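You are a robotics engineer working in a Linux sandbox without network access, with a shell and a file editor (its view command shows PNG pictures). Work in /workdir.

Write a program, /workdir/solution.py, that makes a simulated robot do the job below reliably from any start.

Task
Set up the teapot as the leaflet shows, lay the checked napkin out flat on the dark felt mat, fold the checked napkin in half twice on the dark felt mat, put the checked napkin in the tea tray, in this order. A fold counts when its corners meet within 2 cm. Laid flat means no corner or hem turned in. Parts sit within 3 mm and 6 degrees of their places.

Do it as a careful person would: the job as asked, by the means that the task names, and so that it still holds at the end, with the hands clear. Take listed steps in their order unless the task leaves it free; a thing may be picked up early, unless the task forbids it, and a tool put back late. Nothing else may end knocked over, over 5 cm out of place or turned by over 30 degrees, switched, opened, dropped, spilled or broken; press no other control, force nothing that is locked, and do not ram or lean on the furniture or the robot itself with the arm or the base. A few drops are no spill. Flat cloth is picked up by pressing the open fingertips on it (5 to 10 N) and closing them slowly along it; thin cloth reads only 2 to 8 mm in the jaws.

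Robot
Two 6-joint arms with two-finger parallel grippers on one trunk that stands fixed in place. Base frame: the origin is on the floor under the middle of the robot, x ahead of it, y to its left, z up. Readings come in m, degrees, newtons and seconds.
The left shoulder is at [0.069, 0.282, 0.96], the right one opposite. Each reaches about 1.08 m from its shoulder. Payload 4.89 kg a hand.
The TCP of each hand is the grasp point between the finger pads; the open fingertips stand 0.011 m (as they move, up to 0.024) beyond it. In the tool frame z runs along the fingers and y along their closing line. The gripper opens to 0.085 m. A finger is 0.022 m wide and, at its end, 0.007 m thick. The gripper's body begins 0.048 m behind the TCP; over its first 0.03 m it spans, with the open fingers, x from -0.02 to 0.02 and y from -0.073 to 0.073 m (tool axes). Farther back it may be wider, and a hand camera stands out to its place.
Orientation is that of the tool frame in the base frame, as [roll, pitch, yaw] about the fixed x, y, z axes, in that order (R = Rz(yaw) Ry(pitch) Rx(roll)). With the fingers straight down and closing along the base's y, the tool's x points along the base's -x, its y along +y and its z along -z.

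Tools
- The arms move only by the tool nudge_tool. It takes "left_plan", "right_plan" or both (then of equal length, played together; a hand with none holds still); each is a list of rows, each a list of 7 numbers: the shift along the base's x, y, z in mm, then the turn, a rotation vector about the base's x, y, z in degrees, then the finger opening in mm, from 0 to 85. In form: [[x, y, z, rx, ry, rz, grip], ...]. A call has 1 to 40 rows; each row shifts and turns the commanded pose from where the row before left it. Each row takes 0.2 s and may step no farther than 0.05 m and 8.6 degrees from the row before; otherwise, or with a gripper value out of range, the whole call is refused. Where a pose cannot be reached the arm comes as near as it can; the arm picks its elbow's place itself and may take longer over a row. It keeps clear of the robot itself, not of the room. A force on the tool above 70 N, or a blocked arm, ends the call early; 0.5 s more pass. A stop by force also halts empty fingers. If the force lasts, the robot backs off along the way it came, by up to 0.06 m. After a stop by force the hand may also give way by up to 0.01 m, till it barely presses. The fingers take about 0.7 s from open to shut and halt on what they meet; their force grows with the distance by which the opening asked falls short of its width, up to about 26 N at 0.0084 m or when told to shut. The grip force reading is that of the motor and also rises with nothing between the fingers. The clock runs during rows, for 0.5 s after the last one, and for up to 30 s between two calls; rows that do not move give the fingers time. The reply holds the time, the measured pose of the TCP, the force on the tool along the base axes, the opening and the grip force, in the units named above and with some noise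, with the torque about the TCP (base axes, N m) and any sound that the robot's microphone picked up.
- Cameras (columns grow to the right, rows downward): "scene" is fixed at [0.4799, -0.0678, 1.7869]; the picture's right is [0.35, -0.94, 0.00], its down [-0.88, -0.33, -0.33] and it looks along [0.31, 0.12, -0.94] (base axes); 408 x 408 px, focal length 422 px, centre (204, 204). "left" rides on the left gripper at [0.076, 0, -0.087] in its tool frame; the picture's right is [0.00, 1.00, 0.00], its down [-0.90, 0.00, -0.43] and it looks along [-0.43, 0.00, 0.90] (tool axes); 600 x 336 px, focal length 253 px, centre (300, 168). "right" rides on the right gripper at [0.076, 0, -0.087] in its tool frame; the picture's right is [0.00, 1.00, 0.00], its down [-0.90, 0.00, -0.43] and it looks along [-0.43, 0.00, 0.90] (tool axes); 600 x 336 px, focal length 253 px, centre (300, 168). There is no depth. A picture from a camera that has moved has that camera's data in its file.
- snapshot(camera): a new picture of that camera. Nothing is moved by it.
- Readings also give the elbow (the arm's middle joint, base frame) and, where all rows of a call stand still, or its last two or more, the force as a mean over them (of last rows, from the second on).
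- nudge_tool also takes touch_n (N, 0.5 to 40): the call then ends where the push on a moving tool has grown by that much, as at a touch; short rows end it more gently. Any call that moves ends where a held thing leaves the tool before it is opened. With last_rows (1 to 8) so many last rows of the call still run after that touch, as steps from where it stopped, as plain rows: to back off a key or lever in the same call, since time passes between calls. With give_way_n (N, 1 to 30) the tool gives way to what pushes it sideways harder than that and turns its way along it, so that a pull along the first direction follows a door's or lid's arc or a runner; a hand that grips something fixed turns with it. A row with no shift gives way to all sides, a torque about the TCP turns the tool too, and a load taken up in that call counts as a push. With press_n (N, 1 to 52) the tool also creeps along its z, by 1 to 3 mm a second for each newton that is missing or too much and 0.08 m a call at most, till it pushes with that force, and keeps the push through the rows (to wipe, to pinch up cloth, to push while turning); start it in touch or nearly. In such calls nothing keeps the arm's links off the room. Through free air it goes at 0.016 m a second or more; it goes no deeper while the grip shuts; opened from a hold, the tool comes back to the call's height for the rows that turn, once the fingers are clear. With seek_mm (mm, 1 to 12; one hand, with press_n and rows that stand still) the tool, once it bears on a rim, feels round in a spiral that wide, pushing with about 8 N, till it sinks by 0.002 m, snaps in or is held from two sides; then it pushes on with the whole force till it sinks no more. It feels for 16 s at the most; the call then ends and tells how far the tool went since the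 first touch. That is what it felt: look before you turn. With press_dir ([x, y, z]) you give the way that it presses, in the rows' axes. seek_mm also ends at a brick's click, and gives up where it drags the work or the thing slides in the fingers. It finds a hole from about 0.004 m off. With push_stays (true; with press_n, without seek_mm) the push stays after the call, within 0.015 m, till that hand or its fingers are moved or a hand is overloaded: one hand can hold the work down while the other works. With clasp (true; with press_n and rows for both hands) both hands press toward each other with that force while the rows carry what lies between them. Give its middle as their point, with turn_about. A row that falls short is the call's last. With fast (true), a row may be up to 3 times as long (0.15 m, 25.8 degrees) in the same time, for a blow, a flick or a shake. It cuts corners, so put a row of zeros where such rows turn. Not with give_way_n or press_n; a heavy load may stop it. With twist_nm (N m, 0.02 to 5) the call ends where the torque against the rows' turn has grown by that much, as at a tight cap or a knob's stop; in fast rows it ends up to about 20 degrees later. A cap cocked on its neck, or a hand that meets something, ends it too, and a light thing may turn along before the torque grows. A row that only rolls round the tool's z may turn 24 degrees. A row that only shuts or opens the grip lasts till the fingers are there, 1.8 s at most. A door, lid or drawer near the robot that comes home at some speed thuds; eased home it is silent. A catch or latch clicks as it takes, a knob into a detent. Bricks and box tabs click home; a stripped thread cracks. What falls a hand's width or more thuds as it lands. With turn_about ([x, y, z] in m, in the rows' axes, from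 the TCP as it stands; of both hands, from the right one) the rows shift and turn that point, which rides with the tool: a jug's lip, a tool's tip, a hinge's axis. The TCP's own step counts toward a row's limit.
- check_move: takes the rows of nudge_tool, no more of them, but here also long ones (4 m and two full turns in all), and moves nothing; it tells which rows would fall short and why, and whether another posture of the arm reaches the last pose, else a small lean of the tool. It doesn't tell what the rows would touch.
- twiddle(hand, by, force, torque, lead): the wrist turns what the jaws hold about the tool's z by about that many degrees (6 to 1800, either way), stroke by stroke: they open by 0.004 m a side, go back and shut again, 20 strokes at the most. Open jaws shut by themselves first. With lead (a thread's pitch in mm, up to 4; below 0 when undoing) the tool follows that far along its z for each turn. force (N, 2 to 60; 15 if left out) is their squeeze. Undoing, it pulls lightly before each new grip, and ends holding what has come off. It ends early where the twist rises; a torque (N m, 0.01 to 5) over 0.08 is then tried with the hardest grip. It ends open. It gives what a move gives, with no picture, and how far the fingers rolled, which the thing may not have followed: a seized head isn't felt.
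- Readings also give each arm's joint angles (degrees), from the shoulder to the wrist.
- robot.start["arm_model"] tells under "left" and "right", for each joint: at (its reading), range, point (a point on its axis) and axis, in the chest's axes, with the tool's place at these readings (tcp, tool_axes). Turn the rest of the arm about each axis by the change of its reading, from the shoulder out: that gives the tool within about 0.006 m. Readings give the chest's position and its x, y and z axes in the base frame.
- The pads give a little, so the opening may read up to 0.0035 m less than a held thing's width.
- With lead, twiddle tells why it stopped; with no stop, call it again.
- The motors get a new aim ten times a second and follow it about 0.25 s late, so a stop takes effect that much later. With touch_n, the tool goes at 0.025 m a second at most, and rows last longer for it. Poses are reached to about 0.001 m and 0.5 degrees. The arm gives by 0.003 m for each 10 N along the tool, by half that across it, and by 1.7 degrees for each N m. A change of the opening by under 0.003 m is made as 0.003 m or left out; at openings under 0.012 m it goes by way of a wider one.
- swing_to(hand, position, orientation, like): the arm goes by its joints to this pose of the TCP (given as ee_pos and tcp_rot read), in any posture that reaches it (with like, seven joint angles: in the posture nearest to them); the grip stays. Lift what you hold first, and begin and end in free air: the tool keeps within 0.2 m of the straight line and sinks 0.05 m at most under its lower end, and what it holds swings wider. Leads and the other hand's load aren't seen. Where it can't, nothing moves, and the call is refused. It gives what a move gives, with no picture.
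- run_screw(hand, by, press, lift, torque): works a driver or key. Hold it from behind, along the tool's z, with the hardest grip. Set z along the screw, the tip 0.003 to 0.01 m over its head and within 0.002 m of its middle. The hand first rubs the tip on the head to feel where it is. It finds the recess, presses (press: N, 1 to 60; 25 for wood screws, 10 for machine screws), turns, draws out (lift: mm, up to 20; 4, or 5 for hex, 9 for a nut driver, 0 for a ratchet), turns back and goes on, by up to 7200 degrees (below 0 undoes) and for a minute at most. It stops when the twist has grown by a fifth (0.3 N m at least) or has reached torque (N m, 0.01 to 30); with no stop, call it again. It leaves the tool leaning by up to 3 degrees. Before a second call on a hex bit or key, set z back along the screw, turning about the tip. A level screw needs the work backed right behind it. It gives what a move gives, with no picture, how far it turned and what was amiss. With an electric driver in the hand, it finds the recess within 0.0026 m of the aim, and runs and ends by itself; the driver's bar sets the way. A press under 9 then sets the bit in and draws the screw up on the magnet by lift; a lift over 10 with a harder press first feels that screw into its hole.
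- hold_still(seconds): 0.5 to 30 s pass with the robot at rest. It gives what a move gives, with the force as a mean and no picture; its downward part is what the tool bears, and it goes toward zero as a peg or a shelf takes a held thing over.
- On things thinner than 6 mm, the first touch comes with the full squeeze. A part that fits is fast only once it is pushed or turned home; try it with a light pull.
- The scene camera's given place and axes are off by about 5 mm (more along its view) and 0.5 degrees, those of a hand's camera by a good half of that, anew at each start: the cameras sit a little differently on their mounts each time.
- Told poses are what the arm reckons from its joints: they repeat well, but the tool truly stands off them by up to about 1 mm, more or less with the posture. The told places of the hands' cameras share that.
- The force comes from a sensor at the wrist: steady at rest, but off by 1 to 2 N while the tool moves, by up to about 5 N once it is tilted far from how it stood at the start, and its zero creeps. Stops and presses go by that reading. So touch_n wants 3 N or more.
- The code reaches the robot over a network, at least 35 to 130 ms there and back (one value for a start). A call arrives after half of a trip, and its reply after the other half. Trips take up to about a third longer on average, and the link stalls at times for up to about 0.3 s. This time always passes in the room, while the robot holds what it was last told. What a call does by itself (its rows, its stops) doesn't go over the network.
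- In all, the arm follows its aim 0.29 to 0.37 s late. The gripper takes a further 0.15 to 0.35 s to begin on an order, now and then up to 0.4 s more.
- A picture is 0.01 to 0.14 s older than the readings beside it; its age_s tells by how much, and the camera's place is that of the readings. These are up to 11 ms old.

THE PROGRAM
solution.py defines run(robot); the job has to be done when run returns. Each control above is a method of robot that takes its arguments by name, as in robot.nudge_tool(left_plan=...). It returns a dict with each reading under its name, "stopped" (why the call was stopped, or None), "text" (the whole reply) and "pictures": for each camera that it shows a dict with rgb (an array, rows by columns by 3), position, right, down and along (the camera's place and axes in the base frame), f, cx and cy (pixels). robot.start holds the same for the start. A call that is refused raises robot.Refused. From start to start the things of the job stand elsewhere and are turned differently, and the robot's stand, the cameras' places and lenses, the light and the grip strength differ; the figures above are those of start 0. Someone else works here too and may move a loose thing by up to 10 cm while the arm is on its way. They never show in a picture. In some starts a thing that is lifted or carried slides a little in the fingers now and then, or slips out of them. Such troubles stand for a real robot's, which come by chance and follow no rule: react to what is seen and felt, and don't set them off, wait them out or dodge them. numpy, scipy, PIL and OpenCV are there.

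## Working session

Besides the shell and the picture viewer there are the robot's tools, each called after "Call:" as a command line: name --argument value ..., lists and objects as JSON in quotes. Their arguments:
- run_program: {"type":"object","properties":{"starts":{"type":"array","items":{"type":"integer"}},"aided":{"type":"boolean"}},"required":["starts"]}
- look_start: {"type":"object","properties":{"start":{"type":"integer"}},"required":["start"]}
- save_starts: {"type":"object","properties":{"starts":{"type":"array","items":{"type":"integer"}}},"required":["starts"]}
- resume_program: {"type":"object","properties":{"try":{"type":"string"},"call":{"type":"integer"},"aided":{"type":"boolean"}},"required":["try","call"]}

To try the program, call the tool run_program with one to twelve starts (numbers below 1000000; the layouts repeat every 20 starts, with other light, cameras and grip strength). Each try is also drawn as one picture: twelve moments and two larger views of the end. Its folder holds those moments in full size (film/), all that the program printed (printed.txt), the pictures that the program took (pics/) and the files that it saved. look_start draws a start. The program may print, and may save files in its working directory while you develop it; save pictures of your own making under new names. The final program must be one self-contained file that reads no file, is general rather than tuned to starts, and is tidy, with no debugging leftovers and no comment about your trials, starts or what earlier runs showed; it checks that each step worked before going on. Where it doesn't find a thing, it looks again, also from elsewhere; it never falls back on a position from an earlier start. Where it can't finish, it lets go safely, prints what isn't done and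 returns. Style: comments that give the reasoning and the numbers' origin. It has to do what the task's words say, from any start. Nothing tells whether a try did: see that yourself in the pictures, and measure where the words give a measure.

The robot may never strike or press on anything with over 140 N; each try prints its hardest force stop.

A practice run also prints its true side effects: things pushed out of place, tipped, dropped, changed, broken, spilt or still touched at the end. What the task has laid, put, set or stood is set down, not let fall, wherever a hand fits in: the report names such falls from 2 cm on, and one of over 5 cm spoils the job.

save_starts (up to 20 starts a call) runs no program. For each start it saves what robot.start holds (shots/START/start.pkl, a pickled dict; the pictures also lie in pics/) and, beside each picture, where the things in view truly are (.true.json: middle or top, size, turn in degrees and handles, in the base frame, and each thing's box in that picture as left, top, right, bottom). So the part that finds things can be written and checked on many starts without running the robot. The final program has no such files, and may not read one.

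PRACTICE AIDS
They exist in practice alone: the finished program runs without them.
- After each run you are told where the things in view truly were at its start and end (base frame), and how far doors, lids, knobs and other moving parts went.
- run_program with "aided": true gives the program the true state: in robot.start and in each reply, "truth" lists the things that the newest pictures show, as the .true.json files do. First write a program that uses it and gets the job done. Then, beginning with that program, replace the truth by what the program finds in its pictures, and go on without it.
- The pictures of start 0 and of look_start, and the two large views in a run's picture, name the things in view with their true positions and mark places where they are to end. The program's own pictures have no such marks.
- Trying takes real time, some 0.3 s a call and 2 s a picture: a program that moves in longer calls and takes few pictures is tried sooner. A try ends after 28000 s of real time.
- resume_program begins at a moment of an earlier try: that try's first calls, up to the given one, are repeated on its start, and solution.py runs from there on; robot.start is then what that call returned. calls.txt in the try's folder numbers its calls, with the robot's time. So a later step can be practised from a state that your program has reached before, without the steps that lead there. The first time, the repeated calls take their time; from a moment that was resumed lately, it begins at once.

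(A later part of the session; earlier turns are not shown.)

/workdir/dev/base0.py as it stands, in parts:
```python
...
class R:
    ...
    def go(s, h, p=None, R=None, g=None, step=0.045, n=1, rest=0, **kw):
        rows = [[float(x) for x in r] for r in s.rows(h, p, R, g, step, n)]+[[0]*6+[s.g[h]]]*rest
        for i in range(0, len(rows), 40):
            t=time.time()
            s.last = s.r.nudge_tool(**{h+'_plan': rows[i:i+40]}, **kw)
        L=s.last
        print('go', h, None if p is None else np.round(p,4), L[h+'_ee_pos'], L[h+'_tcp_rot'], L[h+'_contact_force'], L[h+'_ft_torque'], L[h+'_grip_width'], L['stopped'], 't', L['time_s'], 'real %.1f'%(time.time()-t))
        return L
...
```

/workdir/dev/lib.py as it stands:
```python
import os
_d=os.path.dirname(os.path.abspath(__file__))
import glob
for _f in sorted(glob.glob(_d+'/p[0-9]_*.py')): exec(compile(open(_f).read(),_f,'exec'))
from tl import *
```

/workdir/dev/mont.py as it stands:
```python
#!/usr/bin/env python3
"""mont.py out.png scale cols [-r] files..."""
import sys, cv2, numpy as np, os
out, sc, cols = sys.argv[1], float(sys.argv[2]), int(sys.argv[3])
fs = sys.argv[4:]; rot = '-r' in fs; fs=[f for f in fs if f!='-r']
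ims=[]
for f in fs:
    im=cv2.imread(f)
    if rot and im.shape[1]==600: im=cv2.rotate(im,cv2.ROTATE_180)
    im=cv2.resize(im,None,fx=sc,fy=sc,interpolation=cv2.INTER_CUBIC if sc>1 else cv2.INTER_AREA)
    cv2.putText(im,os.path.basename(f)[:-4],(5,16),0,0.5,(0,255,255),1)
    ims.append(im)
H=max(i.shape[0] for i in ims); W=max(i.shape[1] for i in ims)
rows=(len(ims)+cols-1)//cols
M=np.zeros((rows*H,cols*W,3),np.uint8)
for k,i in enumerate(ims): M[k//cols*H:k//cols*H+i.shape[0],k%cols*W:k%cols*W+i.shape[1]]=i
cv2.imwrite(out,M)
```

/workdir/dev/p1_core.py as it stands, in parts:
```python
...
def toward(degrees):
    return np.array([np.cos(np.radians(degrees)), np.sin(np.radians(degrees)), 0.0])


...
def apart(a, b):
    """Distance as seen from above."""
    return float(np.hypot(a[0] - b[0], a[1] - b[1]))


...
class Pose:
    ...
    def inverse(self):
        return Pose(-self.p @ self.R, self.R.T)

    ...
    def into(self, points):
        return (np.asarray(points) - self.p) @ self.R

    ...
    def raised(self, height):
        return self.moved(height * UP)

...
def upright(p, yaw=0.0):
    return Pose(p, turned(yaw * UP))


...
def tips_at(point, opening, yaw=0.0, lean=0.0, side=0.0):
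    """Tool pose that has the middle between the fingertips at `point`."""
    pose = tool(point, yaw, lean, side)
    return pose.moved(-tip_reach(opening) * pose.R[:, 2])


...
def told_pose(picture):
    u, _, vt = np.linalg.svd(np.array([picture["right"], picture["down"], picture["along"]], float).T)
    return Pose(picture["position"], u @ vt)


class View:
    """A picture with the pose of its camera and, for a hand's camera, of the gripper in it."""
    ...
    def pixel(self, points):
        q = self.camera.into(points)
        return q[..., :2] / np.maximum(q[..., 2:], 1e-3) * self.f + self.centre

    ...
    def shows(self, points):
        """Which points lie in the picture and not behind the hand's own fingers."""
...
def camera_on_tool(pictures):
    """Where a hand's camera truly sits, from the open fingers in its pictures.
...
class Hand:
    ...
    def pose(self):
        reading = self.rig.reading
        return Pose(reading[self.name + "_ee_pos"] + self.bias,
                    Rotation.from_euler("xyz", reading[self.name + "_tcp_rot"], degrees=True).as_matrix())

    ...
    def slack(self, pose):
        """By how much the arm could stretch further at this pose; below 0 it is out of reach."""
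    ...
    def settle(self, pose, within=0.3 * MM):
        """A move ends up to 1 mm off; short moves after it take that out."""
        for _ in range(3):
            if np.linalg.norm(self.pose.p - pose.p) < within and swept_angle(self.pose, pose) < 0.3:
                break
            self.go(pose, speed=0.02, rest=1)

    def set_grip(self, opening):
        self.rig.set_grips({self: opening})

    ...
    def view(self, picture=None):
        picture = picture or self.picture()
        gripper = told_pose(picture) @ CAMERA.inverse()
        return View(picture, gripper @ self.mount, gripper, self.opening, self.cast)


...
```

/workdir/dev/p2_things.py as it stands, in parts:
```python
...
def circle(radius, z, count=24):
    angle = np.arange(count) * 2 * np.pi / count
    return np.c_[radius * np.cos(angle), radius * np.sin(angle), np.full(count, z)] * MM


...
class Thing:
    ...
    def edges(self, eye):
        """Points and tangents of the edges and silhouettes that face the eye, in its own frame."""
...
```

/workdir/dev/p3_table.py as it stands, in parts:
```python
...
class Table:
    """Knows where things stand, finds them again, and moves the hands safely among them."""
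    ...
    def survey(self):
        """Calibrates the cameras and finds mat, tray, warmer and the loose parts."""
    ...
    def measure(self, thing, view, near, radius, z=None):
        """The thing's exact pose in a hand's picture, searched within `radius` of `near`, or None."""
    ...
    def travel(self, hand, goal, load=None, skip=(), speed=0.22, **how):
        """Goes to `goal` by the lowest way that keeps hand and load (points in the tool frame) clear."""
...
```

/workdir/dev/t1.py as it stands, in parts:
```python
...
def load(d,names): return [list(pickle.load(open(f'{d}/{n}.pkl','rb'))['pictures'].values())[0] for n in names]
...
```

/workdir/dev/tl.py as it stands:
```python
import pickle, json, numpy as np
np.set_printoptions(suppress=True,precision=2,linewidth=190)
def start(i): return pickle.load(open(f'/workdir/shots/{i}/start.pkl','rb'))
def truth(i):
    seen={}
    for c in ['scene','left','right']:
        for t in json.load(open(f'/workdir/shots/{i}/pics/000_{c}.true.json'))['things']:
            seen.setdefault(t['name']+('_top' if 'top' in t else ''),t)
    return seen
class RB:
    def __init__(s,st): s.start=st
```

```bash
cd /workdir/dev; python t3.py; cat base0.py; cat e2.py; cat ../shots/0/pics/000_scene.true.json | python -m json.tool --compact | head -c 4500
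```

```text
 0 mat 10 0.89/0.97 tray 12 0.93/0.92 |armer 14 0.88 0.30  |glass  8 1.00 0.59  |light  9 1.00 0.28  |cross 10 0.99 0.17  |eapot 11 0.81 0.00  178 |fuser  7 1.00 0.12  |t lid  9 1.00 0.20  19.2
 1 mat  5 0.82/0.97 tray  9 0.69/0.65 |armer  9 0.83 0.44  |glass  5 0.90 0.56  |light  5 1.00 0.30  |cross  4 0.98 0.17  |eapot  9 0.70 0.00    2 |fuser  5 1.00 0.08  |t lid  7 1.00 0.22  14.8
 2 mat  5 0.86/0.96 tray 10 0.88/0.87 |armer  7 0.84 0.27  |glass  5 0.96 0.60  |light  4 1.00 0.38  |cross  3 0.93 0.15  |eapot  4 0.66 0.00   -2 |fuser  4 1.00 0.15  |t lid  7 1.00 0.24  6.8
 3 mat  4 0.76/0.96 tray  2 0.69/0.59 |armer  8 0.77 0.28  |glass  5 0.95 0.52  |light  5 1.00 0.29  |cross  5 1.00 0.10  |eapot  7 0.85 0.00   -2 |fuser  5 0.91 0.14  |t lid  4 1.00 0.20  8.6
 4 mat  6 0.79/0.96 tray  6 0.92/0.93 |armer  6 0.92 0.27  |glass  7 1.00 0.55  |light  6 1.00 0.39  |cross  5 0.98 0.17  |eapot  6 0.63 0.00    1 |fuser  5 1.00 0.11  |t lid  7 1.00 0.22  5.9
 5 mat  8 0.88/1.00 tray 15 0.75/0.86 |armer 16 0.86 0.42  |glass 13 0.97 0.55  |light 11 0.98 0.34  |cross 10 1.00 0.18  |eapot 11 0.76 0.00   -2 |fuser  9 1.00 0.09  |t lid 11 1.00 0.25  9.0
 6 mat  2 0.92/0.99 tray  3 0.84/0.85 |armer  4 0.84 0.21  |glass  5 1.00 0.58  |light  3 0.99 0.35  |cross  1 1.00 0.13  |eapot  5 0.78 0.00    0 |fuser  0 0.97 0.12  |t lid  2 1.00 0.20  9.8
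 7 mat 17 0.88/0.71 tray 15 0.93/0.97 |armer 16 0.82 0.42  |glass 16 0.99 0.52  |light 18 0.99 0.29  |cross 18 1.00 0.13  |eapot 19 0.86 0.09  179 |fuser 18 1.00 0.11  |t lid 18 0.99 0.24  9.6
 8 mat  7 0.66/1.00 tray 12 0.91/0.96 |armer  6 0.93 0.21  |glass  8 0.99 0.56  |light  8 1.00 0.31  |cross  6 1.00 0.14  |eapot  4 0.65 0.00   -2 |fuser  7 0.98 0.10  |t lid  5 1.00 0.20  7.5
 9 mat  9 0.84/0.96 tray 11 0.91/0.94 |armer  6 0.95 0.21  |glass  9 1.00 0.60  |light  8 1.00 0.33  |cross 11 1.00 0.14  |eapot 11 0.82 0.08 -179 |fuser  9 0.95 0.10  |t lid  7 1.00 0.23  10.2
10 mat 12 0.73/0.94 tray 19 0.92/0.93 |armer 15 0.90 0.69! |glass 11 0.96 0.59  |light 14 1.00 0.57  |cross 11 1.00 0.16  |eapot 10 0.63 0.00   -2 |fuser 13 0.93 0.09  |t lid 10 1.00 0.27  6.6
11 mat 15 0.93/0.97 tray 17 0.94/0.97 |armer 17 0.83 0.71! |glass 15 1.00 0.57  |light 15 0.99 0.58  |cross 15 1.00 0.14  |eapot 14 0.73 0.05    0 |fuser 14 1.00 0.15  |t lid 16 0.90 0.20  10.0
12 mat  3 0.95/0.97 tray  4 0.93/0.70 |armer  4 0.78 0.43  |glass  4 1.00 0.55  |light  3 0.96 0.32  |cross  4 0.99 0.17  |eapot  3 0.95 0.05   -3 |fuser  5 0.92 0.09  |t lid  2 0.96 0.17  6.3
13 mat  9 0.81/0.95 tray 11 0.91/0.96 |armer  8 0.92 0.23  |glass  9 1.00 0.59  |light 10 1.00 0.22  |cross  6 1.00 0.13  |eapot  8 0.78 0.00   -1 |fuser  8 1.00 0.10  |t lid  8 1.00 0.18  10.6
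14 mat 15 0.81/0.96 tray 13 0.68/0.74 |armer 13 0.90 0.33  |glass 16 0.97 0.54  |light 15 0.98 0.55  |cross 16 1.00 0.15  |eapot 19 0.94 0.05   -2 |fuser 15 1.00 0.11  |t lid 14 1.00 0.23  6.7
15 mat  2 0.84/1.00 tray  2 0.82/0.67 |armer  4 0.90 0.23  |glass  2 1.00 0.60  |light  1 0.99 0.46  |cross  2 1.00 0.27  |eapot  8 0.62 0.00    1 |fuser  2 1.00 0.10  |t lid  3 1.00 0.25  10.9
16 mat  8 0.95/0.97 tray 14 0.91/0.78 |armer 10 0.86 0.21  |glass 11 1.00 0.54  |light  8 1.00 0.34  |cross  8 1.00 0.15  |eapot  9 0.82 0.00   -3 |fuser  9 0.85 0.09  |t lid 10 1.00 0.22  6.2
17 mat 13 0.83/0.99 tray  9 0.91/0.96 |armer  8 0.91 0.27  |glass 11 1.00 0.57  |light 13 1.00 0.51  |cross 15 1.00 0.14  |eapot 12 0.80 0.00   -1 |fuser 11 1.00 0.11  |t lid 13 1.00 0.17  7.6
18 mat 16 0.75/0.98 tray 17 0.94/0.96 |armer 15 0.83 0.38  |glass 16 1.00 0.57  |light 16 1.00 0.44  |cross 16 1.00 0.16  |eapot 17 0.85 0.13  177 |fuser 13 1.00 0.13  |t lid 17 1.00 0.18  6.9
19 mat 10 0.83/0.96 tray  9 0.94/0.76 |armer 12 0.86 0.31  |glass  9 0.93 0.57  |light  9 0.98 0.28  |cross 10 1.00 0.13  |eapot 12 0.91 0.00   -1 |fuser 10 1.00 0.08  |t lid  8 1.00 0.17  7.3
import numpy as np, cv2, pickle, time
from scipy.spatial.transform import Rotation as Rot
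DOWN = np.diag([-1.0, 1.0, -1.0])
CAM=np.array([0.076,0,-0.087]); ALONG=np.array([-0.43,0,0.903])
def tool(yaw=0, lean=0, roll=0):
    return Rot.from_euler('z', yaw, degrees=True).as_matrix() @ Rot.from_euler('y', -lean, degrees=True).as_matrix() @ DOWN @ Rot.from_euler('z', roll, degrees=True).as_matrix()
class R:
    def __init__(s, robot):
        s.r = robot; s.last = robot.start
        s.g = {h: 85 for h in ('left','right')}
        s.n = 0
    def pose(s,h):
        return np.array(s.last[h+'_ee_pos']), Rot.from_euler('xyz', s.last[h+'_tcp_rot'], degrees=True).as_matrix()
    def rows(s, h, p=None, R=None, g=None, step=0.045, n=1):
        p0,R0=s.pose(h)
        p = p0 if p is None else np.array(p, float); R = R0 if R is None else R
        g = s.g[h] if g is None else g
        d = p - p0; w = Rot.from_matrix(R @ R0.T).as_rotvec(degrees=True)
        n = int(max(n, np.ceil(np.linalg.norm(d)/step), np.ceil(np.linalg.norm(w)/8)))
        s.g[h] = g
        return [[*(d*1000/n), *(w/n), g]]*n
    def go(s, h, p=None, R=None, g=None, step=0.045, n=1, rest=0, **kw):
        rows = [[float(x) for x in r] for r in s.rows(h, p, R, g, step, n)]+[[0]*6+[s.g[h]]]*rest
        for i in range(0, len(rows), 40):
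            t=time.time()
            s.last = s.r.nudge_tool(**{h+'_plan': rows[i:i+40]}, **kw)
        L=s.last
        print('go', h, None if p is None else np.round(p,4), L[h+'_ee_pos'], L[h+'_tcp_rot'], L[h+'_contact_force'], L[h+'_ft_torque'], L[h+'_grip_width'], L['stopped'], 't', L['time_s'], 'real %.1f'%(time.time()-t))
        return L
    def snap(s, cam, name):
        r = s.r.snapshot(camera=cam)
        r['last']={k:v for k,v in s.last.items() if k!='pictures'}
        pickle.dump(r, open(f'{name}.pkl','wb'))
        cv2.imwrite(f'{name}.png', r['pictures'][cam]['rgb'][:,:,::-1])
        return r
    def view(s,h,target,yaw,lean,dist,name):
        Rm=tool(yaw,lean); p=np.array(target)-Rm@(CAM+dist*ALONG)
        s.go(h,p,Rm,rest=2); s.snap(h,name)
def run(robot):
    b = R(robot)
    T={t['name']:np.array(t.get('centre',t.get('top'))) for t in robot.start['truth']}
    W=np.array([0.971,-0.26,0.77])
    for i,(yaw,lean,d) in enumerate([(0,0,0.2),(0,-10,0.19),(30,10,0.19),(-30,10,0.19),(0,30,0.21),(0,50,0.22),(-60,0,0.2),(50,5,0.2)]):
        b.view('right',W,yaw,lean,d,f'w{i}')
    b.go('right',(0.8,-0.2,0.95),tool())
    for nm,k in [('tea infuser','i'),('tealight glass','g'),('tealight','t'),('teapot lid','l')]:
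        for i,(yaw,lean,d) in enumerate([(20,-20,0.19),(20,10,0.19),(-30,0,0.19),(60,20,0.2)]):
            b.view('right',T[nm],yaw,lean,d,f'{k}{i}')
    b.go('right',(0.6,-0.3,1.0),tool())
    P=T['teapot']+[0,0,0.01]
    for i,(yaw,lean,d) in enumerate([(-20,0,0.22),(-20,20,0.22),(-70,20,0.21),(-70,50,0.22),(10,30,0.22)]):
        b.view('left',P,yaw,lean,d,f'p{i}')
    for i,(yaw,lean,d) in enumerate([(-20,-20,0.18),(-20,10,0.17),(-65,30,0.19),(25,30,0.19)]):
        b.view('left',T['warmer cross'],yaw,lean,d,f'c{i}')
    b.go('left',(0.62,0.1,0.9),tool())
    for i,(nm,yaw) in enumerate([('tealight',-20),('tealight glass',-10),('teapot lid',0),('tea infuser',-20)]):
        b.view('left',T[nm],yaw,45,0.2,f's{i}')
{"time_s":0.0,"things":[{"name":"tealight glass","centre":[0.765,-0.06,0.749],"size":[0.047,0.047,0.013],"yaw":-12.0,"tilt":0,"foot_top_z":[0.743,0.756],"box":[228,227,247,246]},{"name":"tealight","centre":[0.672,-0.007,0.751],"size":[0.038,0.038,0.016],"yaw":19.0,"tilt":0,"foot_top_z":[0.743,0.759],"box":[197,255,212,272]},{"name":"warmer cross","centre":[0.703,0.22,0.75],"size":[0.12,0.12,0.014],"yaw":25.0,"tilt":0,"foot_top_z":[0.743,0.757],"box":[102,199,150,245]},{"name":"teapot","centre":[0.952,0.131,0.781],"size":[0.175,0.099,0.076],"yaw":-160.0,"tilt":0,"foot_top_z":[0.743,0.819],"box":[174,110,211,176]},{"name":"tea infuser","centre":[0.86,-0.037,0.773],"size":[0.055,0.055,0.06],"yaw":97.0,"tilt":0,"foot_top_z":[0.743,0.803],"box":[231,184,254,210]},{"name":"teapot lid","centre":[0.784,0.054,0.759],"size":[0.056,0.056,0.033],"yaw":-47.0,"tilt":0,"foot_top_z":[0.743,0.776],"box":[187,205,209,226]},{"name":"checked napkin","centre":[0.793,0.402,0.757],"corners":[[0.844,0.32,0.784],[0.89,0.434,0.743],[0.72,0.49,0.741],[0.683,0.416,0.743]],"top_z":0.794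,"own_corners":[[0.72,0.49,0.741],[0.764,0.375,0.743],[0.844,0.32,0.784],[0.82,0.459,0.741]],"lies_open":0.3,"box":[37,136,112,204]},{"name":"dark felt mat","top":[0.828,0.07,0.743],"size":[0.36,0.36],"yaw":180.0},{"name":"tea tray","top":[0.843,-0.26,0.746],"size":[0.372,0.222],"yaw":180.0},{"name":"tea tray","centre":[0.843,-0.26,0.752],"size":[0.24,0.39,0.024],"yaw":-90.0,"tilt":0,"foot_top_z":[0.74,0.764],"box":[254,155,385,326]}]}
```

View /workdir/start0/pics/000_scene.png

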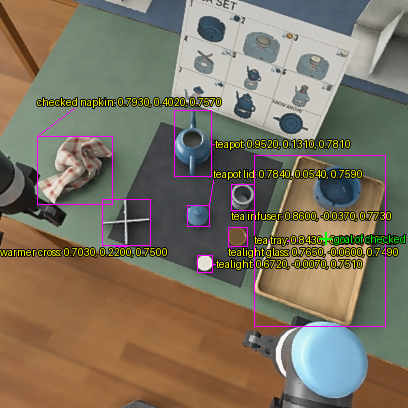

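```bash
cd /workdir/dev; cat > mk.sh <<'E'
#!/bin/bash
# mk.sh extra.py ... : solution.py = parts + extras
cd /workdir/dev
cat p[0-9]_*.py "$@" > ../solution.py
python -m py_compile ../solution.py && wc -l ../solution.py
E
chmod +x mk.sh
cat > t5.py <<'E'
from lib import *
for i in range(20):
    T=truth(i); s=start(i)
    rig=Rig(RB(s))
    line=f"{i:2d} c={T['dark felt mat_top']['top'][1]:5.2f}"
    for nm in ['tealight glass','tealight','warmer cross','teapot','tea infuser','teapot lid']:
        c=T[nm]['centre']; line+=f" | {nm[-5:]} {c[0]:.3f},{c[1]:6.3f} R{apart(c,rig.right.base):.2f} L{apart(c,rig.left.base):.2f}"
        if nm=='teapot': line+=f" {T[nm]['yaw']:4.0f}"
    print(line)
E
python t5.py; ls ../v | head -50
```

```text
 0 c= 0.07 | glass 0.765,-0.060 R0.79 L0.85 | light 0.672,-0.007 R0.74 L0.75 | cross 0.703, 0.220 R0.91 L0.67 | eapot 0.952, 0.131 R1.05 L0.94 -160 | fuser 0.860,-0.037 R0.89 L0.92 | t lid 0.784, 0.054 R0.87 L0.81
 1 c=-0.03 | glass 0.716,-0.190 R0.70 L0.90 | light 0.701,-0.100 R0.72 L0.83 | cross 0.724, 0.044 R0.81 L0.76 | eapot 0.907, 0.044 R0.97 L0.93  112 | fuser 0.791,-0.190 R0.77 L0.95 | t lid 0.853,-0.113 R0.85 L0.96
 2 c=-0.03 | glass 0.927,-0.132 R0.91 L1.03 | light 0.686,-0.180 R0.67 L0.87 | cross 0.661,-0.021 R0.72 L0.75 | eapot 0.962,-0.008 R0.99 L1.00   20 | fuser 0.807,-0.158 R0.79 L0.94 | t lid 0.793,-0.004 R0.84 L0.85
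 3 c=-0.03 | glass 0.712,-0.075 R0.74 L0.82 | light 0.748,-0.198 R0.72 L0.92 | cross 0.742, 0.103 R0.86 L0.75 | eapot 0.949,-0.011 R0.98 L0.99    2 | fuser 0.919,-0.175 R0.89 L1.04 | t lid 0.811,-0.122 R0.81 L0.93
 4 c=-0.13 | glass 0.647,-0.201 R0.63 L0.85 | light 0.833,-0.253 R0.79 L1.02 | cross 0.730,-0.063 R0.76 L0.83 | eapot 0.942,-0.090 R0.94 L1.02  131 | fuser 0.747,-0.221 R0.72 L0.94 | t lid 0.948,-0.255 R0.90 L1.12
 5 c=-0.03 | glass 0.698,-0.155 R0.69 L0.86 | light 0.727,-0.084 R0.75 L0.84 | cross 0.779, 0.058 R0.86 L0.81 | eapot 0.927, 0.021 R0.97 L0.95 -106 | fuser 0.808,-0.121 R0.81 L0.92 | t lid 0.928,-0.162 R0.91 L1.05
 6 c=-0.03 | glass 0.933,-0.150 R0.91 L1.04 | light 0.999,-0.013 R1.02 L1.03 | cross 0.765, 0.065 R0.86 L0.79 | eapot 0.908, 0.011 R0.95 L0.94  -90 | fuser 0.698,-0.092 R0.72 L0.82 | t lid 0.795,-0.135 R0.79 L0.92
 7 c=-0.03 | glass 0.668,-0.081 R0.70 L0.79 | light 1.001,-0.109 R0.99 L1.08 | cross 0.752, 0.076 R0.85 L0.77 | eapot 0.948, 0.077 R1.02 L0.95 -155 | fuser 0.911,-0.114 R0.90 L1.00 | t lid 0.789,-0.079 R0.80 L0.88
 8 c=-0.03 | glass 0.670,-0.046 R0.72 L0.77 | light 0.829,-0.070 R0.84 L0.91 | cross 0.748, 0.065 R0.84 L0.77 | eapot 0.930, 0.078 R1.00 L0.93  158 | fuser 0.922,-0.088 R0.92 L1.00 | t lid 0.779,-0.152 R0.77 L0.92
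 9 c=-0.13 | glass 0.746,-0.242 R0.71 L0.95 | light 0.654,-0.281 R0.61 L0.92 | cross 0.751,-0.100 R0.76 L0.86 | eapot 0.937,-0.046 R0.95 L0.99 -133 | fuser 0.953,-0.228 R0.91 L1.10 | t lid 0.844,-0.253 R0.80 L1.03
10 c=-0.03 | glass 0.746,-0.104 R0.76 L0.86 | light 0.743,-0.184 R0.72 L0.91 | cross 0.735, 0.061 R0.83 L0.76 | eapot 0.934, 0.004 R0.97 L0.97  -88 | fuser 0.939,-0.146 R0.92 L1.05 | t lid 0.861,-0.152 R0.84 L0.98
11 c=-0.03 | glass 0.765,-0.110 R0.77 L0.88 | light 0.715,-0.172 R0.70 L0.88 | cross 0.753, 0.022 R0.82 L0.80 | eapot 0.908, 0.012 R0.95 L0.94  -90 | fuser 0.878,-0.174 R0.85 L1.01 | t lid 1.004,-0.019 R1.03 L1.04
12 c=-0.03 | glass 0.742,-0.153 R0.73 L0.89 | light 0.859,-0.149 R0.84 L0.98 | cross 0.683, 0.106 R0.82 L0.70 | eapot 0.880, 0.068 R0.95 L0.89    3 | fuser 1.001,-0.102 R0.99 L1.08 | t lid 0.621,-0.093 R0.65 L0.76
13 c=-0.03 | glass 0.715,-0.113 R0.72 L0.84 | light 0.657,-0.196 R0.64 L0.86 | cross 0.716, 0.099 R0.84 L0.73 | eapot 0.931, 0.011 R0.97 L0.96  115 | fuser 0.927,-0.154 R0.91 L1.04 | t lid 0.842,-0.150 R0.83 L0.97
14 c=-0.08 | glass 0.713,-0.223 R0.68 L0.92 | light 0.983,-0.206 R0.95 L1.12 | cross 0.757,-0.084 R0.77 L0.86 | eapot 0.962,-0.059 R0.97 L1.02   -4 | fuser 0.891,-0.208 R0.86 L1.04 | t lid 0.870, 0.064 R0.94 L0.88
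15 c= 0.02 | glass 0.823, 0.168 R0.96 L0.80 | light 0.924,-0.092 R0.92 L1.00 | cross 0.670, 0.049 R0.77 L0.71 | eapot 0.916, 0.046 R0.97 L0.93   89 | fuser 0.794, 0.083 R0.89 L0.81 | t lid 0.716,-0.102 R0.73 L0.84
16 c=-0.03 | glass 0.917,-0.122 R0.91 L1.01 | light 0.687,-0.081 R0.71 L0.80 | cross 0.784, 0.048 R0.86 L0.81 | eapot 0.973, 0.070 R1.04 L0.98 -123 | fuser 0.686,-0.163 R0.68 L0.86 | t lid 0.788,-0.095 R0.80 L0.89
17 c=-0.03 | glass 0.716,-0.044 R0.76 L0.80 | light 0.789,-0.030 R0.83 L0.86 | cross 0.759, 0.074 R0.86 L0.78 | eapot 0.935, 0.087 R1.01 L0.94   85 | fuser 0.893,-0.076 R0.90 L0.97 | t lid 0.799,-0.114 R0.80 L0.91
18 c=-0.03 | glass 0.673,-0.158 R0.67 L0.84 | light 0.649,-0.066 R0.69 L0.76 | cross 0.750, 0.013 R0.81 L0.80 | eapot 0.907, 0.058 R0.97 L0.92  -93 | fuser 0.892,-0.144 R0.88 L1.01 | t lid 0.801,-0.107 R0.80 L0.91
19 c=-0.03 | glass 0.687,-0.189 R0.67 L0.87 | light 0.723,-0.113 R0.73 L0.85 | cross 0.757, 0.021 R0.82 L0.80 | eapot 0.964,-0.008 R0.99 L1.00    7 | fuser 0.908,-0.121 R0.90 L1.01 | t lid 0.800,-0.101 R0.81 L0.90
a.png
b.png
s0.png
sc0.png
sc1.png
```

```bash
cd /workdir/dev; cat > dbg.py <<'E'


np.set_printoptions(suppress=True, precision=4, linewidth=200)
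def truth_of(reply):
    out = {}
    for t in reply.get("truth") or []:
        out.setdefault(t["name"] + ("_top" if "top" in t else ""), t)
    return out
def shot(rig, cam, name):
    r = rig.robot.snapshot(camera=cam)
    cv2.imwrite(f"{name}.png", r["pictures"][cam]["rgb"][:, :, ::-1])
    import pickle
    r["last"] = {k: v for k, v in rig.reading.items() if k != "pictures"}
    pickle.dump(r, open(f"{name}.pkl", "wb"))
    return r
def state(hand, label=""):
    r = hand.rig.reading
    n = hand.name
    print(label, n, "p", hand.pose.p, "F", r[n + "_contact_force"], "T", r[n + "_ft_torque"], "w %.1f" % hand.opening, "gf", r[n + "_gripper_force"], r.get("stopped"), "t", r["time_s"])
E
cat > e3.py <<'E'
def run(robot):
    rig = Rig(robot); table = Table(rig); table.survey()
    T = truth_of(robot.start)
    for th in PARTS: print(th.name, table.place[th].p, table.place[th].yaw, T[th.name]["centre"])
    hand = rig.left
    pot = table.place[POT]
    table.travel(hand, tips_at(pot.p + 0.14 * UP, 85, -20, 10), rest=1)
    pot = table.measure(POT, hand.view(), pot.p, 0.03)
    table.place[POT] = pot
    def show(label):
        r = shot(rig, "scene", label + "_s"); shot(rig, hand.name, label + "_h")
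        print(label, truth_of(r).get("teapot"))
    # inside grip
    hand.set_grip(20)
    g = tips_at(pot.p + 0.052 * UP, 30, -20, 10)
    hand.go(g.raised(0.04)); hand.settle(g.raised(0.04)); hand.go(g, speed=0.04, touch_n=5); state(hand, "in")
    for w in (30, 34, 38, 45):
        hand.set_grip(w); state(hand, f"open{w}")
    show("in0")
    hand.go(g.raised(0.015), speed=0.03, rest=3); state(hand, "lifted")
    show("in1")
    hand.go(g, speed=0.03, touch_n=5); state(hand, "down")
    hand.set_grip(20); hand.go(g.raised(0.06)); hand.set_grip(85)
    hand.go(tips_at(pot.p + 0.14 * UP, 85, -20, 10), rest=1)
    pot = table.measure(POT, hand.view(), pot.p, 0.03)
    # rim pinch
    hand.set_grip(20)
    g = tips_at(pot.p + 0.026 * toward(70) + 0.069 * UP, 5, -20, 0)
    print("slack", hand.slack(g.raised(0.03)))
    hand.go(g.raised(0.03)); hand.settle(g.raised(0.03)); hand.go(g, speed=0.02, touch_n=4); state(hand, "rim")
    g = hand.pose
    hand.set_grip(0); state(hand, "shut")
    show("rim0")
    hand.go(g.raised(0.015), speed=0.03, rest=3); state(hand, "lifted")
    show("rim1")
    hand.go(g, speed=0.03, touch_n=5); state(hand, "down")
    hand.set_grip(20); hand.go(g.raised(0.06))
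E
./mk.sh dbg.py e3.py
```

```text
893 ../solution.py
```

Call:
run_program --starts '[12]' --aided true

```text
start 12: the program ran to its end; ended at 73 s after 50 calls; force stops 0; side effects: none; picture: runs/005_start12/film.png
truly, at the start (base frame, m): tealight glass middle [0.742, -0.153, 0.749], turned 172.0 degrees; tealight middle [0.859, -0.149, 0.751], turned -97.0 degrees; warmer cross middle [0.683, 0.106, 0.75], turned 59.0 degrees; teapot middle [0.88, 0.068, 0.781], turned 3.0 degrees; tea infuser middle [1.001, -0.102, 0.773], turned 61.0 degrees; teapot lid middle [0.621, -0.093, 0.756], turned 93.0 degrees; checked napkin middle [0.809, 0.329, 0.76], its own corners [[0.788, 0.431, 0.741], [0.756, 0.305, 0.743], [0.813, 0.231, 0.741], [0.85, 0.375, 0.741]], 27% lying open; dark felt mat top [0.828, -0.03, 0.743], turned 180.0 degrees; tea tray top [0.843, -0.36, 0.746], turned 180.0 degrees; tea tray middle [0.843, -0.36, 0.752], turned -90.0 degrees
truly, at the end (base frame, m): tealight glass middle [0.742, -0.153, 0.749], turned 172.0 degrees; tealight middle [0.859, -0.149, 0.751], turned -97.0 degrees; warmer cross middle [0.683, 0.106, 0.75], turned 59.0 degrees; teapot middle [0.879, 0.061, 0.781], turned 9.0 degrees; tea infuser middle [1.001, -0.102, 0.773], turned 61.0 degrees; teapot lid middle [0.621, -0.093, 0.756], turned 93.0 degrees; checked napkin middle [0.809, 0.329, 0.76], its own corners [[0.788, 0.431, 0.741], [0.756, 0.305, 0.743], [0.813, 0.231, 0.741], [0.85, 0.375, 0.741]], 27% lying open; dark felt mat top [0.828, -0.03, 0.743], turned 180.0 degrees; tea tray top [0.843, -0.36, 0.746], turned 180.0 degrees; tea set leaflet middle [1.169, -0.156, 0.873], turned -89.0 degrees
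59.99999999999999 [0.683, 0.106, 0.75]
teapot [0.88   0.0708 0.7421] 0.0 [0.88, 0.068, 0.781]
tea infuser [ 0.999  -0.0992  0.7421] 0.0 [1.001, -0.102, 0.773]
teapot lid [ 0.622  -0.0912  0.7391] 0.0 [0.621, -0.093, 0.756]
measure teapot (array([0.8801, 0.0652, 0.7422]), np.float64(4.341621734289194), np.float64(3.3674926190226433)) 0.5916666666666667
in left p [0.8761 0.0673 0.8373] F [-0.3, 0.1, 1.6] T [0.0, 0.03, 0.01] w 19.6 gf 0.1 stopped in row 5 (left hand): the force on the tool changed by as much as was asked; the commanded pose now lies on the row's line, as far along as the tool got t 42.3
open30 left p [0.8769 0.0669 0.837 ] F [-0.1, 1.3, 0.0] T [0.0, 0.05, 0.02] w 30.0 gf 0.1 None t 43.8
open34 left p [0.8769 0.067  0.8367] F [-0.3, 0.2, -0.2] T [-0.01, 0.01, 0.03] w 33.3 gf 0.1 None t 45.3
open38 left p [0.8769 0.067  0.8368] F [-0.1, -0.1, -1.9] T [0.03, 0.01, 0.03] w 39.2 gf 0.0 None t 46.7
open45 left p [0.877  0.0671 0.8364] F [0.1, 0.2, 0.7] T [0.04, -0.01, 0.04] w 47.4 gf 0.0 None t 48.2
in0 {'name': 'teapot', 'centre': [0.878, 0.064, 0.781], 'size': [0.175, 0.099, 0.076], 'yaw': 4.0, 'tilt': 0, 'foot_top_z': [0.743, 0.819]}
lifted left p [0.8767 0.0667 0.8361] F [2.1, 0.3, 3.8] T [0.03, -0.07, 0.02] w 48.1 gf 0.1 None t 49.9
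in1 {'name': 'teapot', 'centre': [0.878, 0.064, 0.781], 'size': [0.175, 0.099, 0.076], 'yaw': 4.0, 'tilt': 0, 'foot_top_z': [0.743, 0.819]}
down left p [0.8764 0.0659 0.8362] F [-2.0, 0.0, 3.4] T [-0.04, -0.08, -0.01] w 38.5 gf 0.1 stopped in row 3 (left hand): the force on the tool changed by as much as was asked; the commanded pose now lies on the row's line, as far along as the tool got t 51.3
measure teapot (array([0.8794, 0.0642, 0.7429]), np.float64(4.406205734640138), np.float64(1.0330640657621946)) 0.75
slack 0.02116635759375851
rim left p [0.8884 0.0888 0.8349] F [-0.2, 0.0, 0.1] T [-0.01, -0.04, 0.01] w 20.4 gf 0.1 None t 65.5
shut left p [0.8885 0.0889 0.8354] F [0.2, 0.2, 1.7] T [0.17, -0.11, 0.0] w 6.3 gf 21.6 None t 66.9
rim0 {'name': 'teapot', 'centre': [0.879, 0.063, 0.782], 'size': [0.175, 0.099, 0.076], 'yaw': 7.0, 'tilt': 1, 'foot_top_z': [0.742, 0.821]}
lifted left p [0.8882 0.0887 0.8493] F [-0.7, 0.0, -2.8] T [0.08, -0.13, 0.0] w 6.3 gf 21.6 None t 69.0
rim1 {'name': 'teapot', 'centre': [0.879, 0.062, 0.796], 'size': [0.175, 0.099, 0.076], 'yaw': 8.0, 'tilt': 2, 'foot_top_z': [0.755, 0.837]}
down left p [0.8886 0.0889 0.836 ] F [-0.5, -0.1, 0.0] T [0.01, -0.03, 0.02] w 6.3 gf 21.4 None t 70.5
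```

```bash
cd /workdir/runs/005_start12; head -20 printed.txt; ls pics; python ../../dev/mont.py ../../v/a.png 1.3 2 -r pics/*left.png
```

```text
cal left 0.9555555555555556 [ 0.0005 -0.0012  0.0012] [array([ 0.8279, -0.029 ,  0.7417]), array([ 0.8281, -0.0293,  0.7415])] (-0.05582204461097717, 0.040834445506334305)
cal right 0.9388888888888889 [-0.0007 -0.0031 -0.0004] [array([ 0.8269, -0.0289,  0.7422]), array([ 0.8271, -0.0296,  0.7421])] (-0.013168733566999435, 0.03804232180118561)
tealight glass [ 0.742  -0.1512  0.7421] 0.0 [0.742, -0.153, 0.749]
tealight [ 0.859  -0.1452  0.7421] 0.0 [0.859, -0.149, 0.751]
warmer cross [0.683  0.1068 0.7421] 59.99999999999999 [0.683, 0.106, 0.75]
teapot [0.88   0.0708 0.7421] 0.0 [0.88, 0.068, 0.781]
tea infuser [ 0.999  -0.0992  0.7421] 0.0 [1.001, -0.102, 0.773]
teapot lid [ 0.622  -0.0912  0.7391] 0.0 [0.621, -0.093, 0.756]
measure teapot (array([0.8801, 0.0652, 0.7422]), np.float64(4.341621734289194), np.float64(3.3674926190226433)) 0.5916666666666667
in left p [0.8761 0.0673 0.8373] F [-0.3, 0.1, 1.6] T [0.0, 0.03, 0.01] w 19.6 gf 0.1 stopped in row 5 (left hand): the force on the tool changed by as much as was asked; the commanded pose now lies on the row's line, as far along as the tool got t 42.3
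open30 left p [0.8769 0.0669 0.837 ] F [-0.1, 1.3, 0.0] T [0.0, 0.05, 0.02] w 30.0 gf 0.1 None t 43.8
open34 left p [0.8769 0.067  0.8367] F [-0.3, 0.2, -0.2] T [-0.01, 0.01, 0.03] w 33.3 gf 0.1 None t 45.3
open38 left p [0.8769 0.067  0.8368] F [-0.1, -0.1, -1.9] T [0.03, 0.01, 0.03] w 39.2 gf 0.0 None t 46.7
open45 left p [0.877  0.0671 0.8364] F [0.1, 0.2, 0.7] T [0.04, -0.01, 0.04] w 47.4 gf 0.0 None t 48.2
in0 {'name': 'teapot', 'centre': [0.878, 0.064, 0.781], 'size': [0.175, 0.099, 0.076], 'yaw': 4.0, 'tilt': 0, 'foot_top_z': [0.743, 0.819]}
lifted left p [0.8767 0.0667 0.8361] F [2.1, 0.3, 3.8] T [0.03, -0.07, 0.02] w 48.1 gf 0.1 None t 49.9
in1 {'name': 'teapot', 'centre': [0.878, 0.064, 0.781], 'size': [0.175, 0.099, 0.076], 'yaw': 4.0, 'tilt': 0, 'foot_top_z': [0.743, 0.819]}
down left p [0.8764 0.0659 0.8362] F [-2.0, 0.0, 3.4] T [-0.04, -0.08, -0.01] w 38.5 gf 0.1 stopped in row 3 (left hand): the force on the tool changed by as much as was asked; the commanded pose now lies on the row's line, as far along as the tool got t 51.3
measure teapot (array([0.8794, 0.0642, 0.7429]), np.float64(4.406205734640138), np.float64(1.0330640657621946)) 0.75
slack 0.02116635759375851
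000_left.json
000_left.png
000_right.json
000_right.png
000_scene.json
000_scene.png
002_scene.json
002_scene.png
004_left.json
004_left.png
007_left.json
007_left.png
011_right.json
011_right.png
013_right.json
013_right.png
016_scene.json
016_scene.png
019_left.json
019_left.png
032_scene.json
032_scene.png
033_left.json
033_left.png
035_scene.json
035_scene.png
036_left.json
036_left.png
043_left.json
043_left.png
051_scene.json
051_scene.png
052_left.json
052_left.png
054_scene.json
054_scene.png
055_left.json
055_left.png
```

View /workdir/v/a.png

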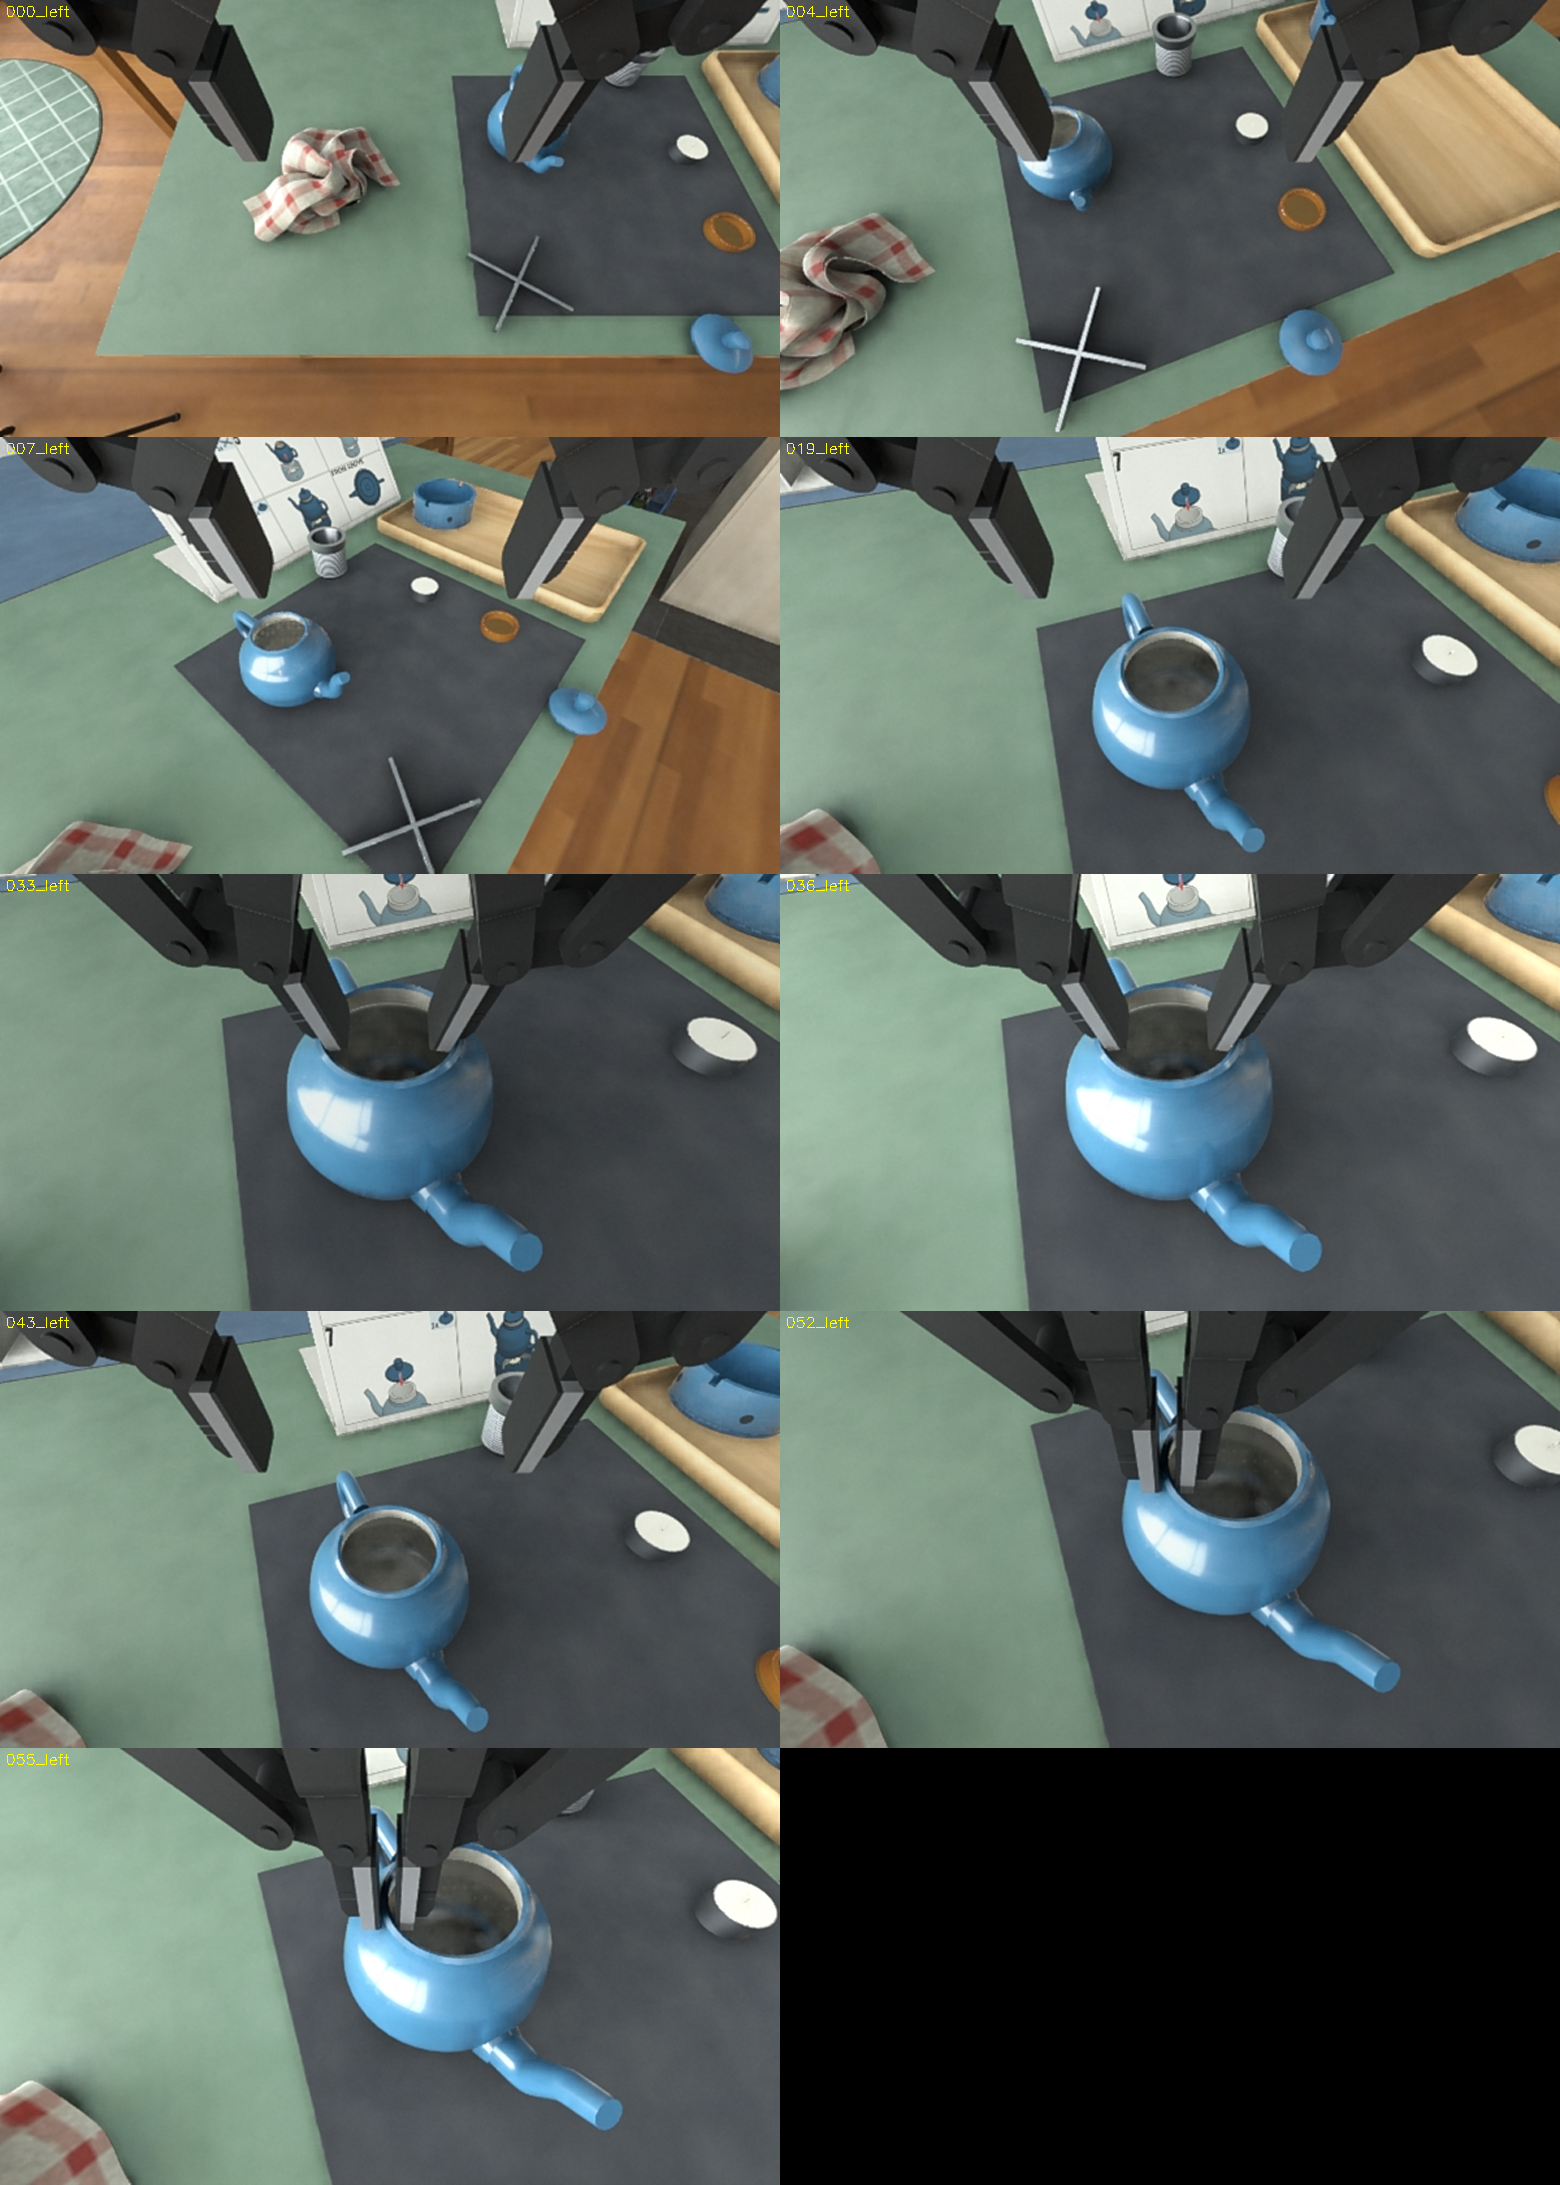

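```bash
cd /workdir/dev; cat ../runs/005_start12/pics/019_left.json; cat >> tl.py <<'E'
import cv2, glob
def ld(path):
    """picture dict from a run's pics/NNN_cam(.png)"""
    path=path.replace('.png','')
    j=json.load(open(path+'.json'))
    j['rgb']=cv2.imread(path+'.png')[:,:,::-1].copy()
    return j
E
cat >> lib.py <<'E'
def mount_of(run,cam):
    fs=sorted(glob.glob(f'/workdir/runs/{run}/pics/*_{cam}.png'))[:3]
    return camera_on_tool([ld(f) for f in fs])[0]
def hview(p,mount,opening=85,cast=(0,0)):
    g=told_pose(p)@CAMERA.inverse()
    return View(p,g@mount,g,opening,cast)
def draw(view,items,sc=3,crop=None,rot=True):
    im=cv2.resize(view.rgb[:,:,::-1],None,fx=sc,fy=sc,interpolation=cv2.INTER_CUBIC)
    allp=[]
    for th,pose in items:
        pts,t=th.edges(pose.into(view.camera.p)); pts=pose.out(pts); pts=pts[view.shows(pts)]
        px=(view.pixel(pts)+.5)*sc-.5; allp.append(px)
        for x,y in px: cv2.circle(im,(int(round(x)),int(round(y))),1,(0,0,255),-1)
    if crop:
        a=np.concatenate(allp); c=(a.min(0)+a.max(0))/2
        im=cv2.getRectSubPix(im,(crop,crop),tuple(map(float,c)))
    return cv2.rotate(im,cv2.ROTATE_180) if rot else im
def save(ims,name='a',cols=3):
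    H=max(i.shape[0] for i in ims); W=max(i.shape[1] for i in ims); rows=(len(ims)+cols-1)//cols
    M=np.zeros((rows*H,min(cols,len(ims))*W,3),np.uint8)
    for k,i in enumerate(ims): M[k//cols*H:k//cols*H+i.shape[0],k%cols*W:k%cols*W+i.shape[1]]=i
    cv2.imwrite(f'/workdir/v/{name}.png',M)
E
cat > t6.py <<'E'
from lib import *
np.set_printoptions(precision=4)
run='005_start12'; m=mount_of(run,'left'); ims=[]
for n,op,c,yaw in [('019',85,(0.880,0.068,0.7417),3),('043',85,(0.878,0.064,0.7417),4),('033',47,(0.878,0.064,0.7417),4),('055',6.3,(0.879,0.062,0.7555),8)]:
    v=hview(ld(f'../runs/{run}/pics/{n}_left'),m,op)
    for sp in [(5,5,2,3,3,5),(5,5,1,0,0,5)]:
        P,sh=POT.fit(v,upright(c,yaw),sp); print(n,P.p,P.yaw,P.tilt,sh)
    ims.append(draw(v,[(POT,P)],3,760))
save(ims,cols=2)
E
python t6.py
```

```text
{"position": [0.7921, 0.1019, 0.9646], "right": [0.3339, 0.9426, 0.0031], "down": [0.7676, -0.2738, 0.5795], "along": [0.5471, -0.1911, -0.8149], "f": 253.0, "cx": 300.0, "cy": 168.0, "age_s": 0.023}019 [0.8803 0.0685 0.7427] 2.753252541786312 0.9051270569151039 0.7833333333333333
019 [0.8813 0.069  0.7418] 2.668822051615342 8.537736462515939e-07 0.7851239669421488
043 [0.8795 0.0642 0.7424] 4.419926493408721 0.7592085244544707 0.7741935483870968
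043 [0.8797 0.0647 0.7419] 4.353127039015199 8.537736462515939e-07 0.75
033 [0.8776 0.0649 0.7434] 4.556348173760829 1.1660609877725197 0.6701030927835051
033 [0.8797 0.0655 0.7423] 4.739114376154857 0.0 0.5851063829787234
055 [0.8797 0.0629 0.7554] 9.431295335344654 1.1037103225265918 0.6153846153846154
055 [0.8794 0.063  0.7559] 8.528296684755285 8.537736462515939e-07 0.6212121212121212
```

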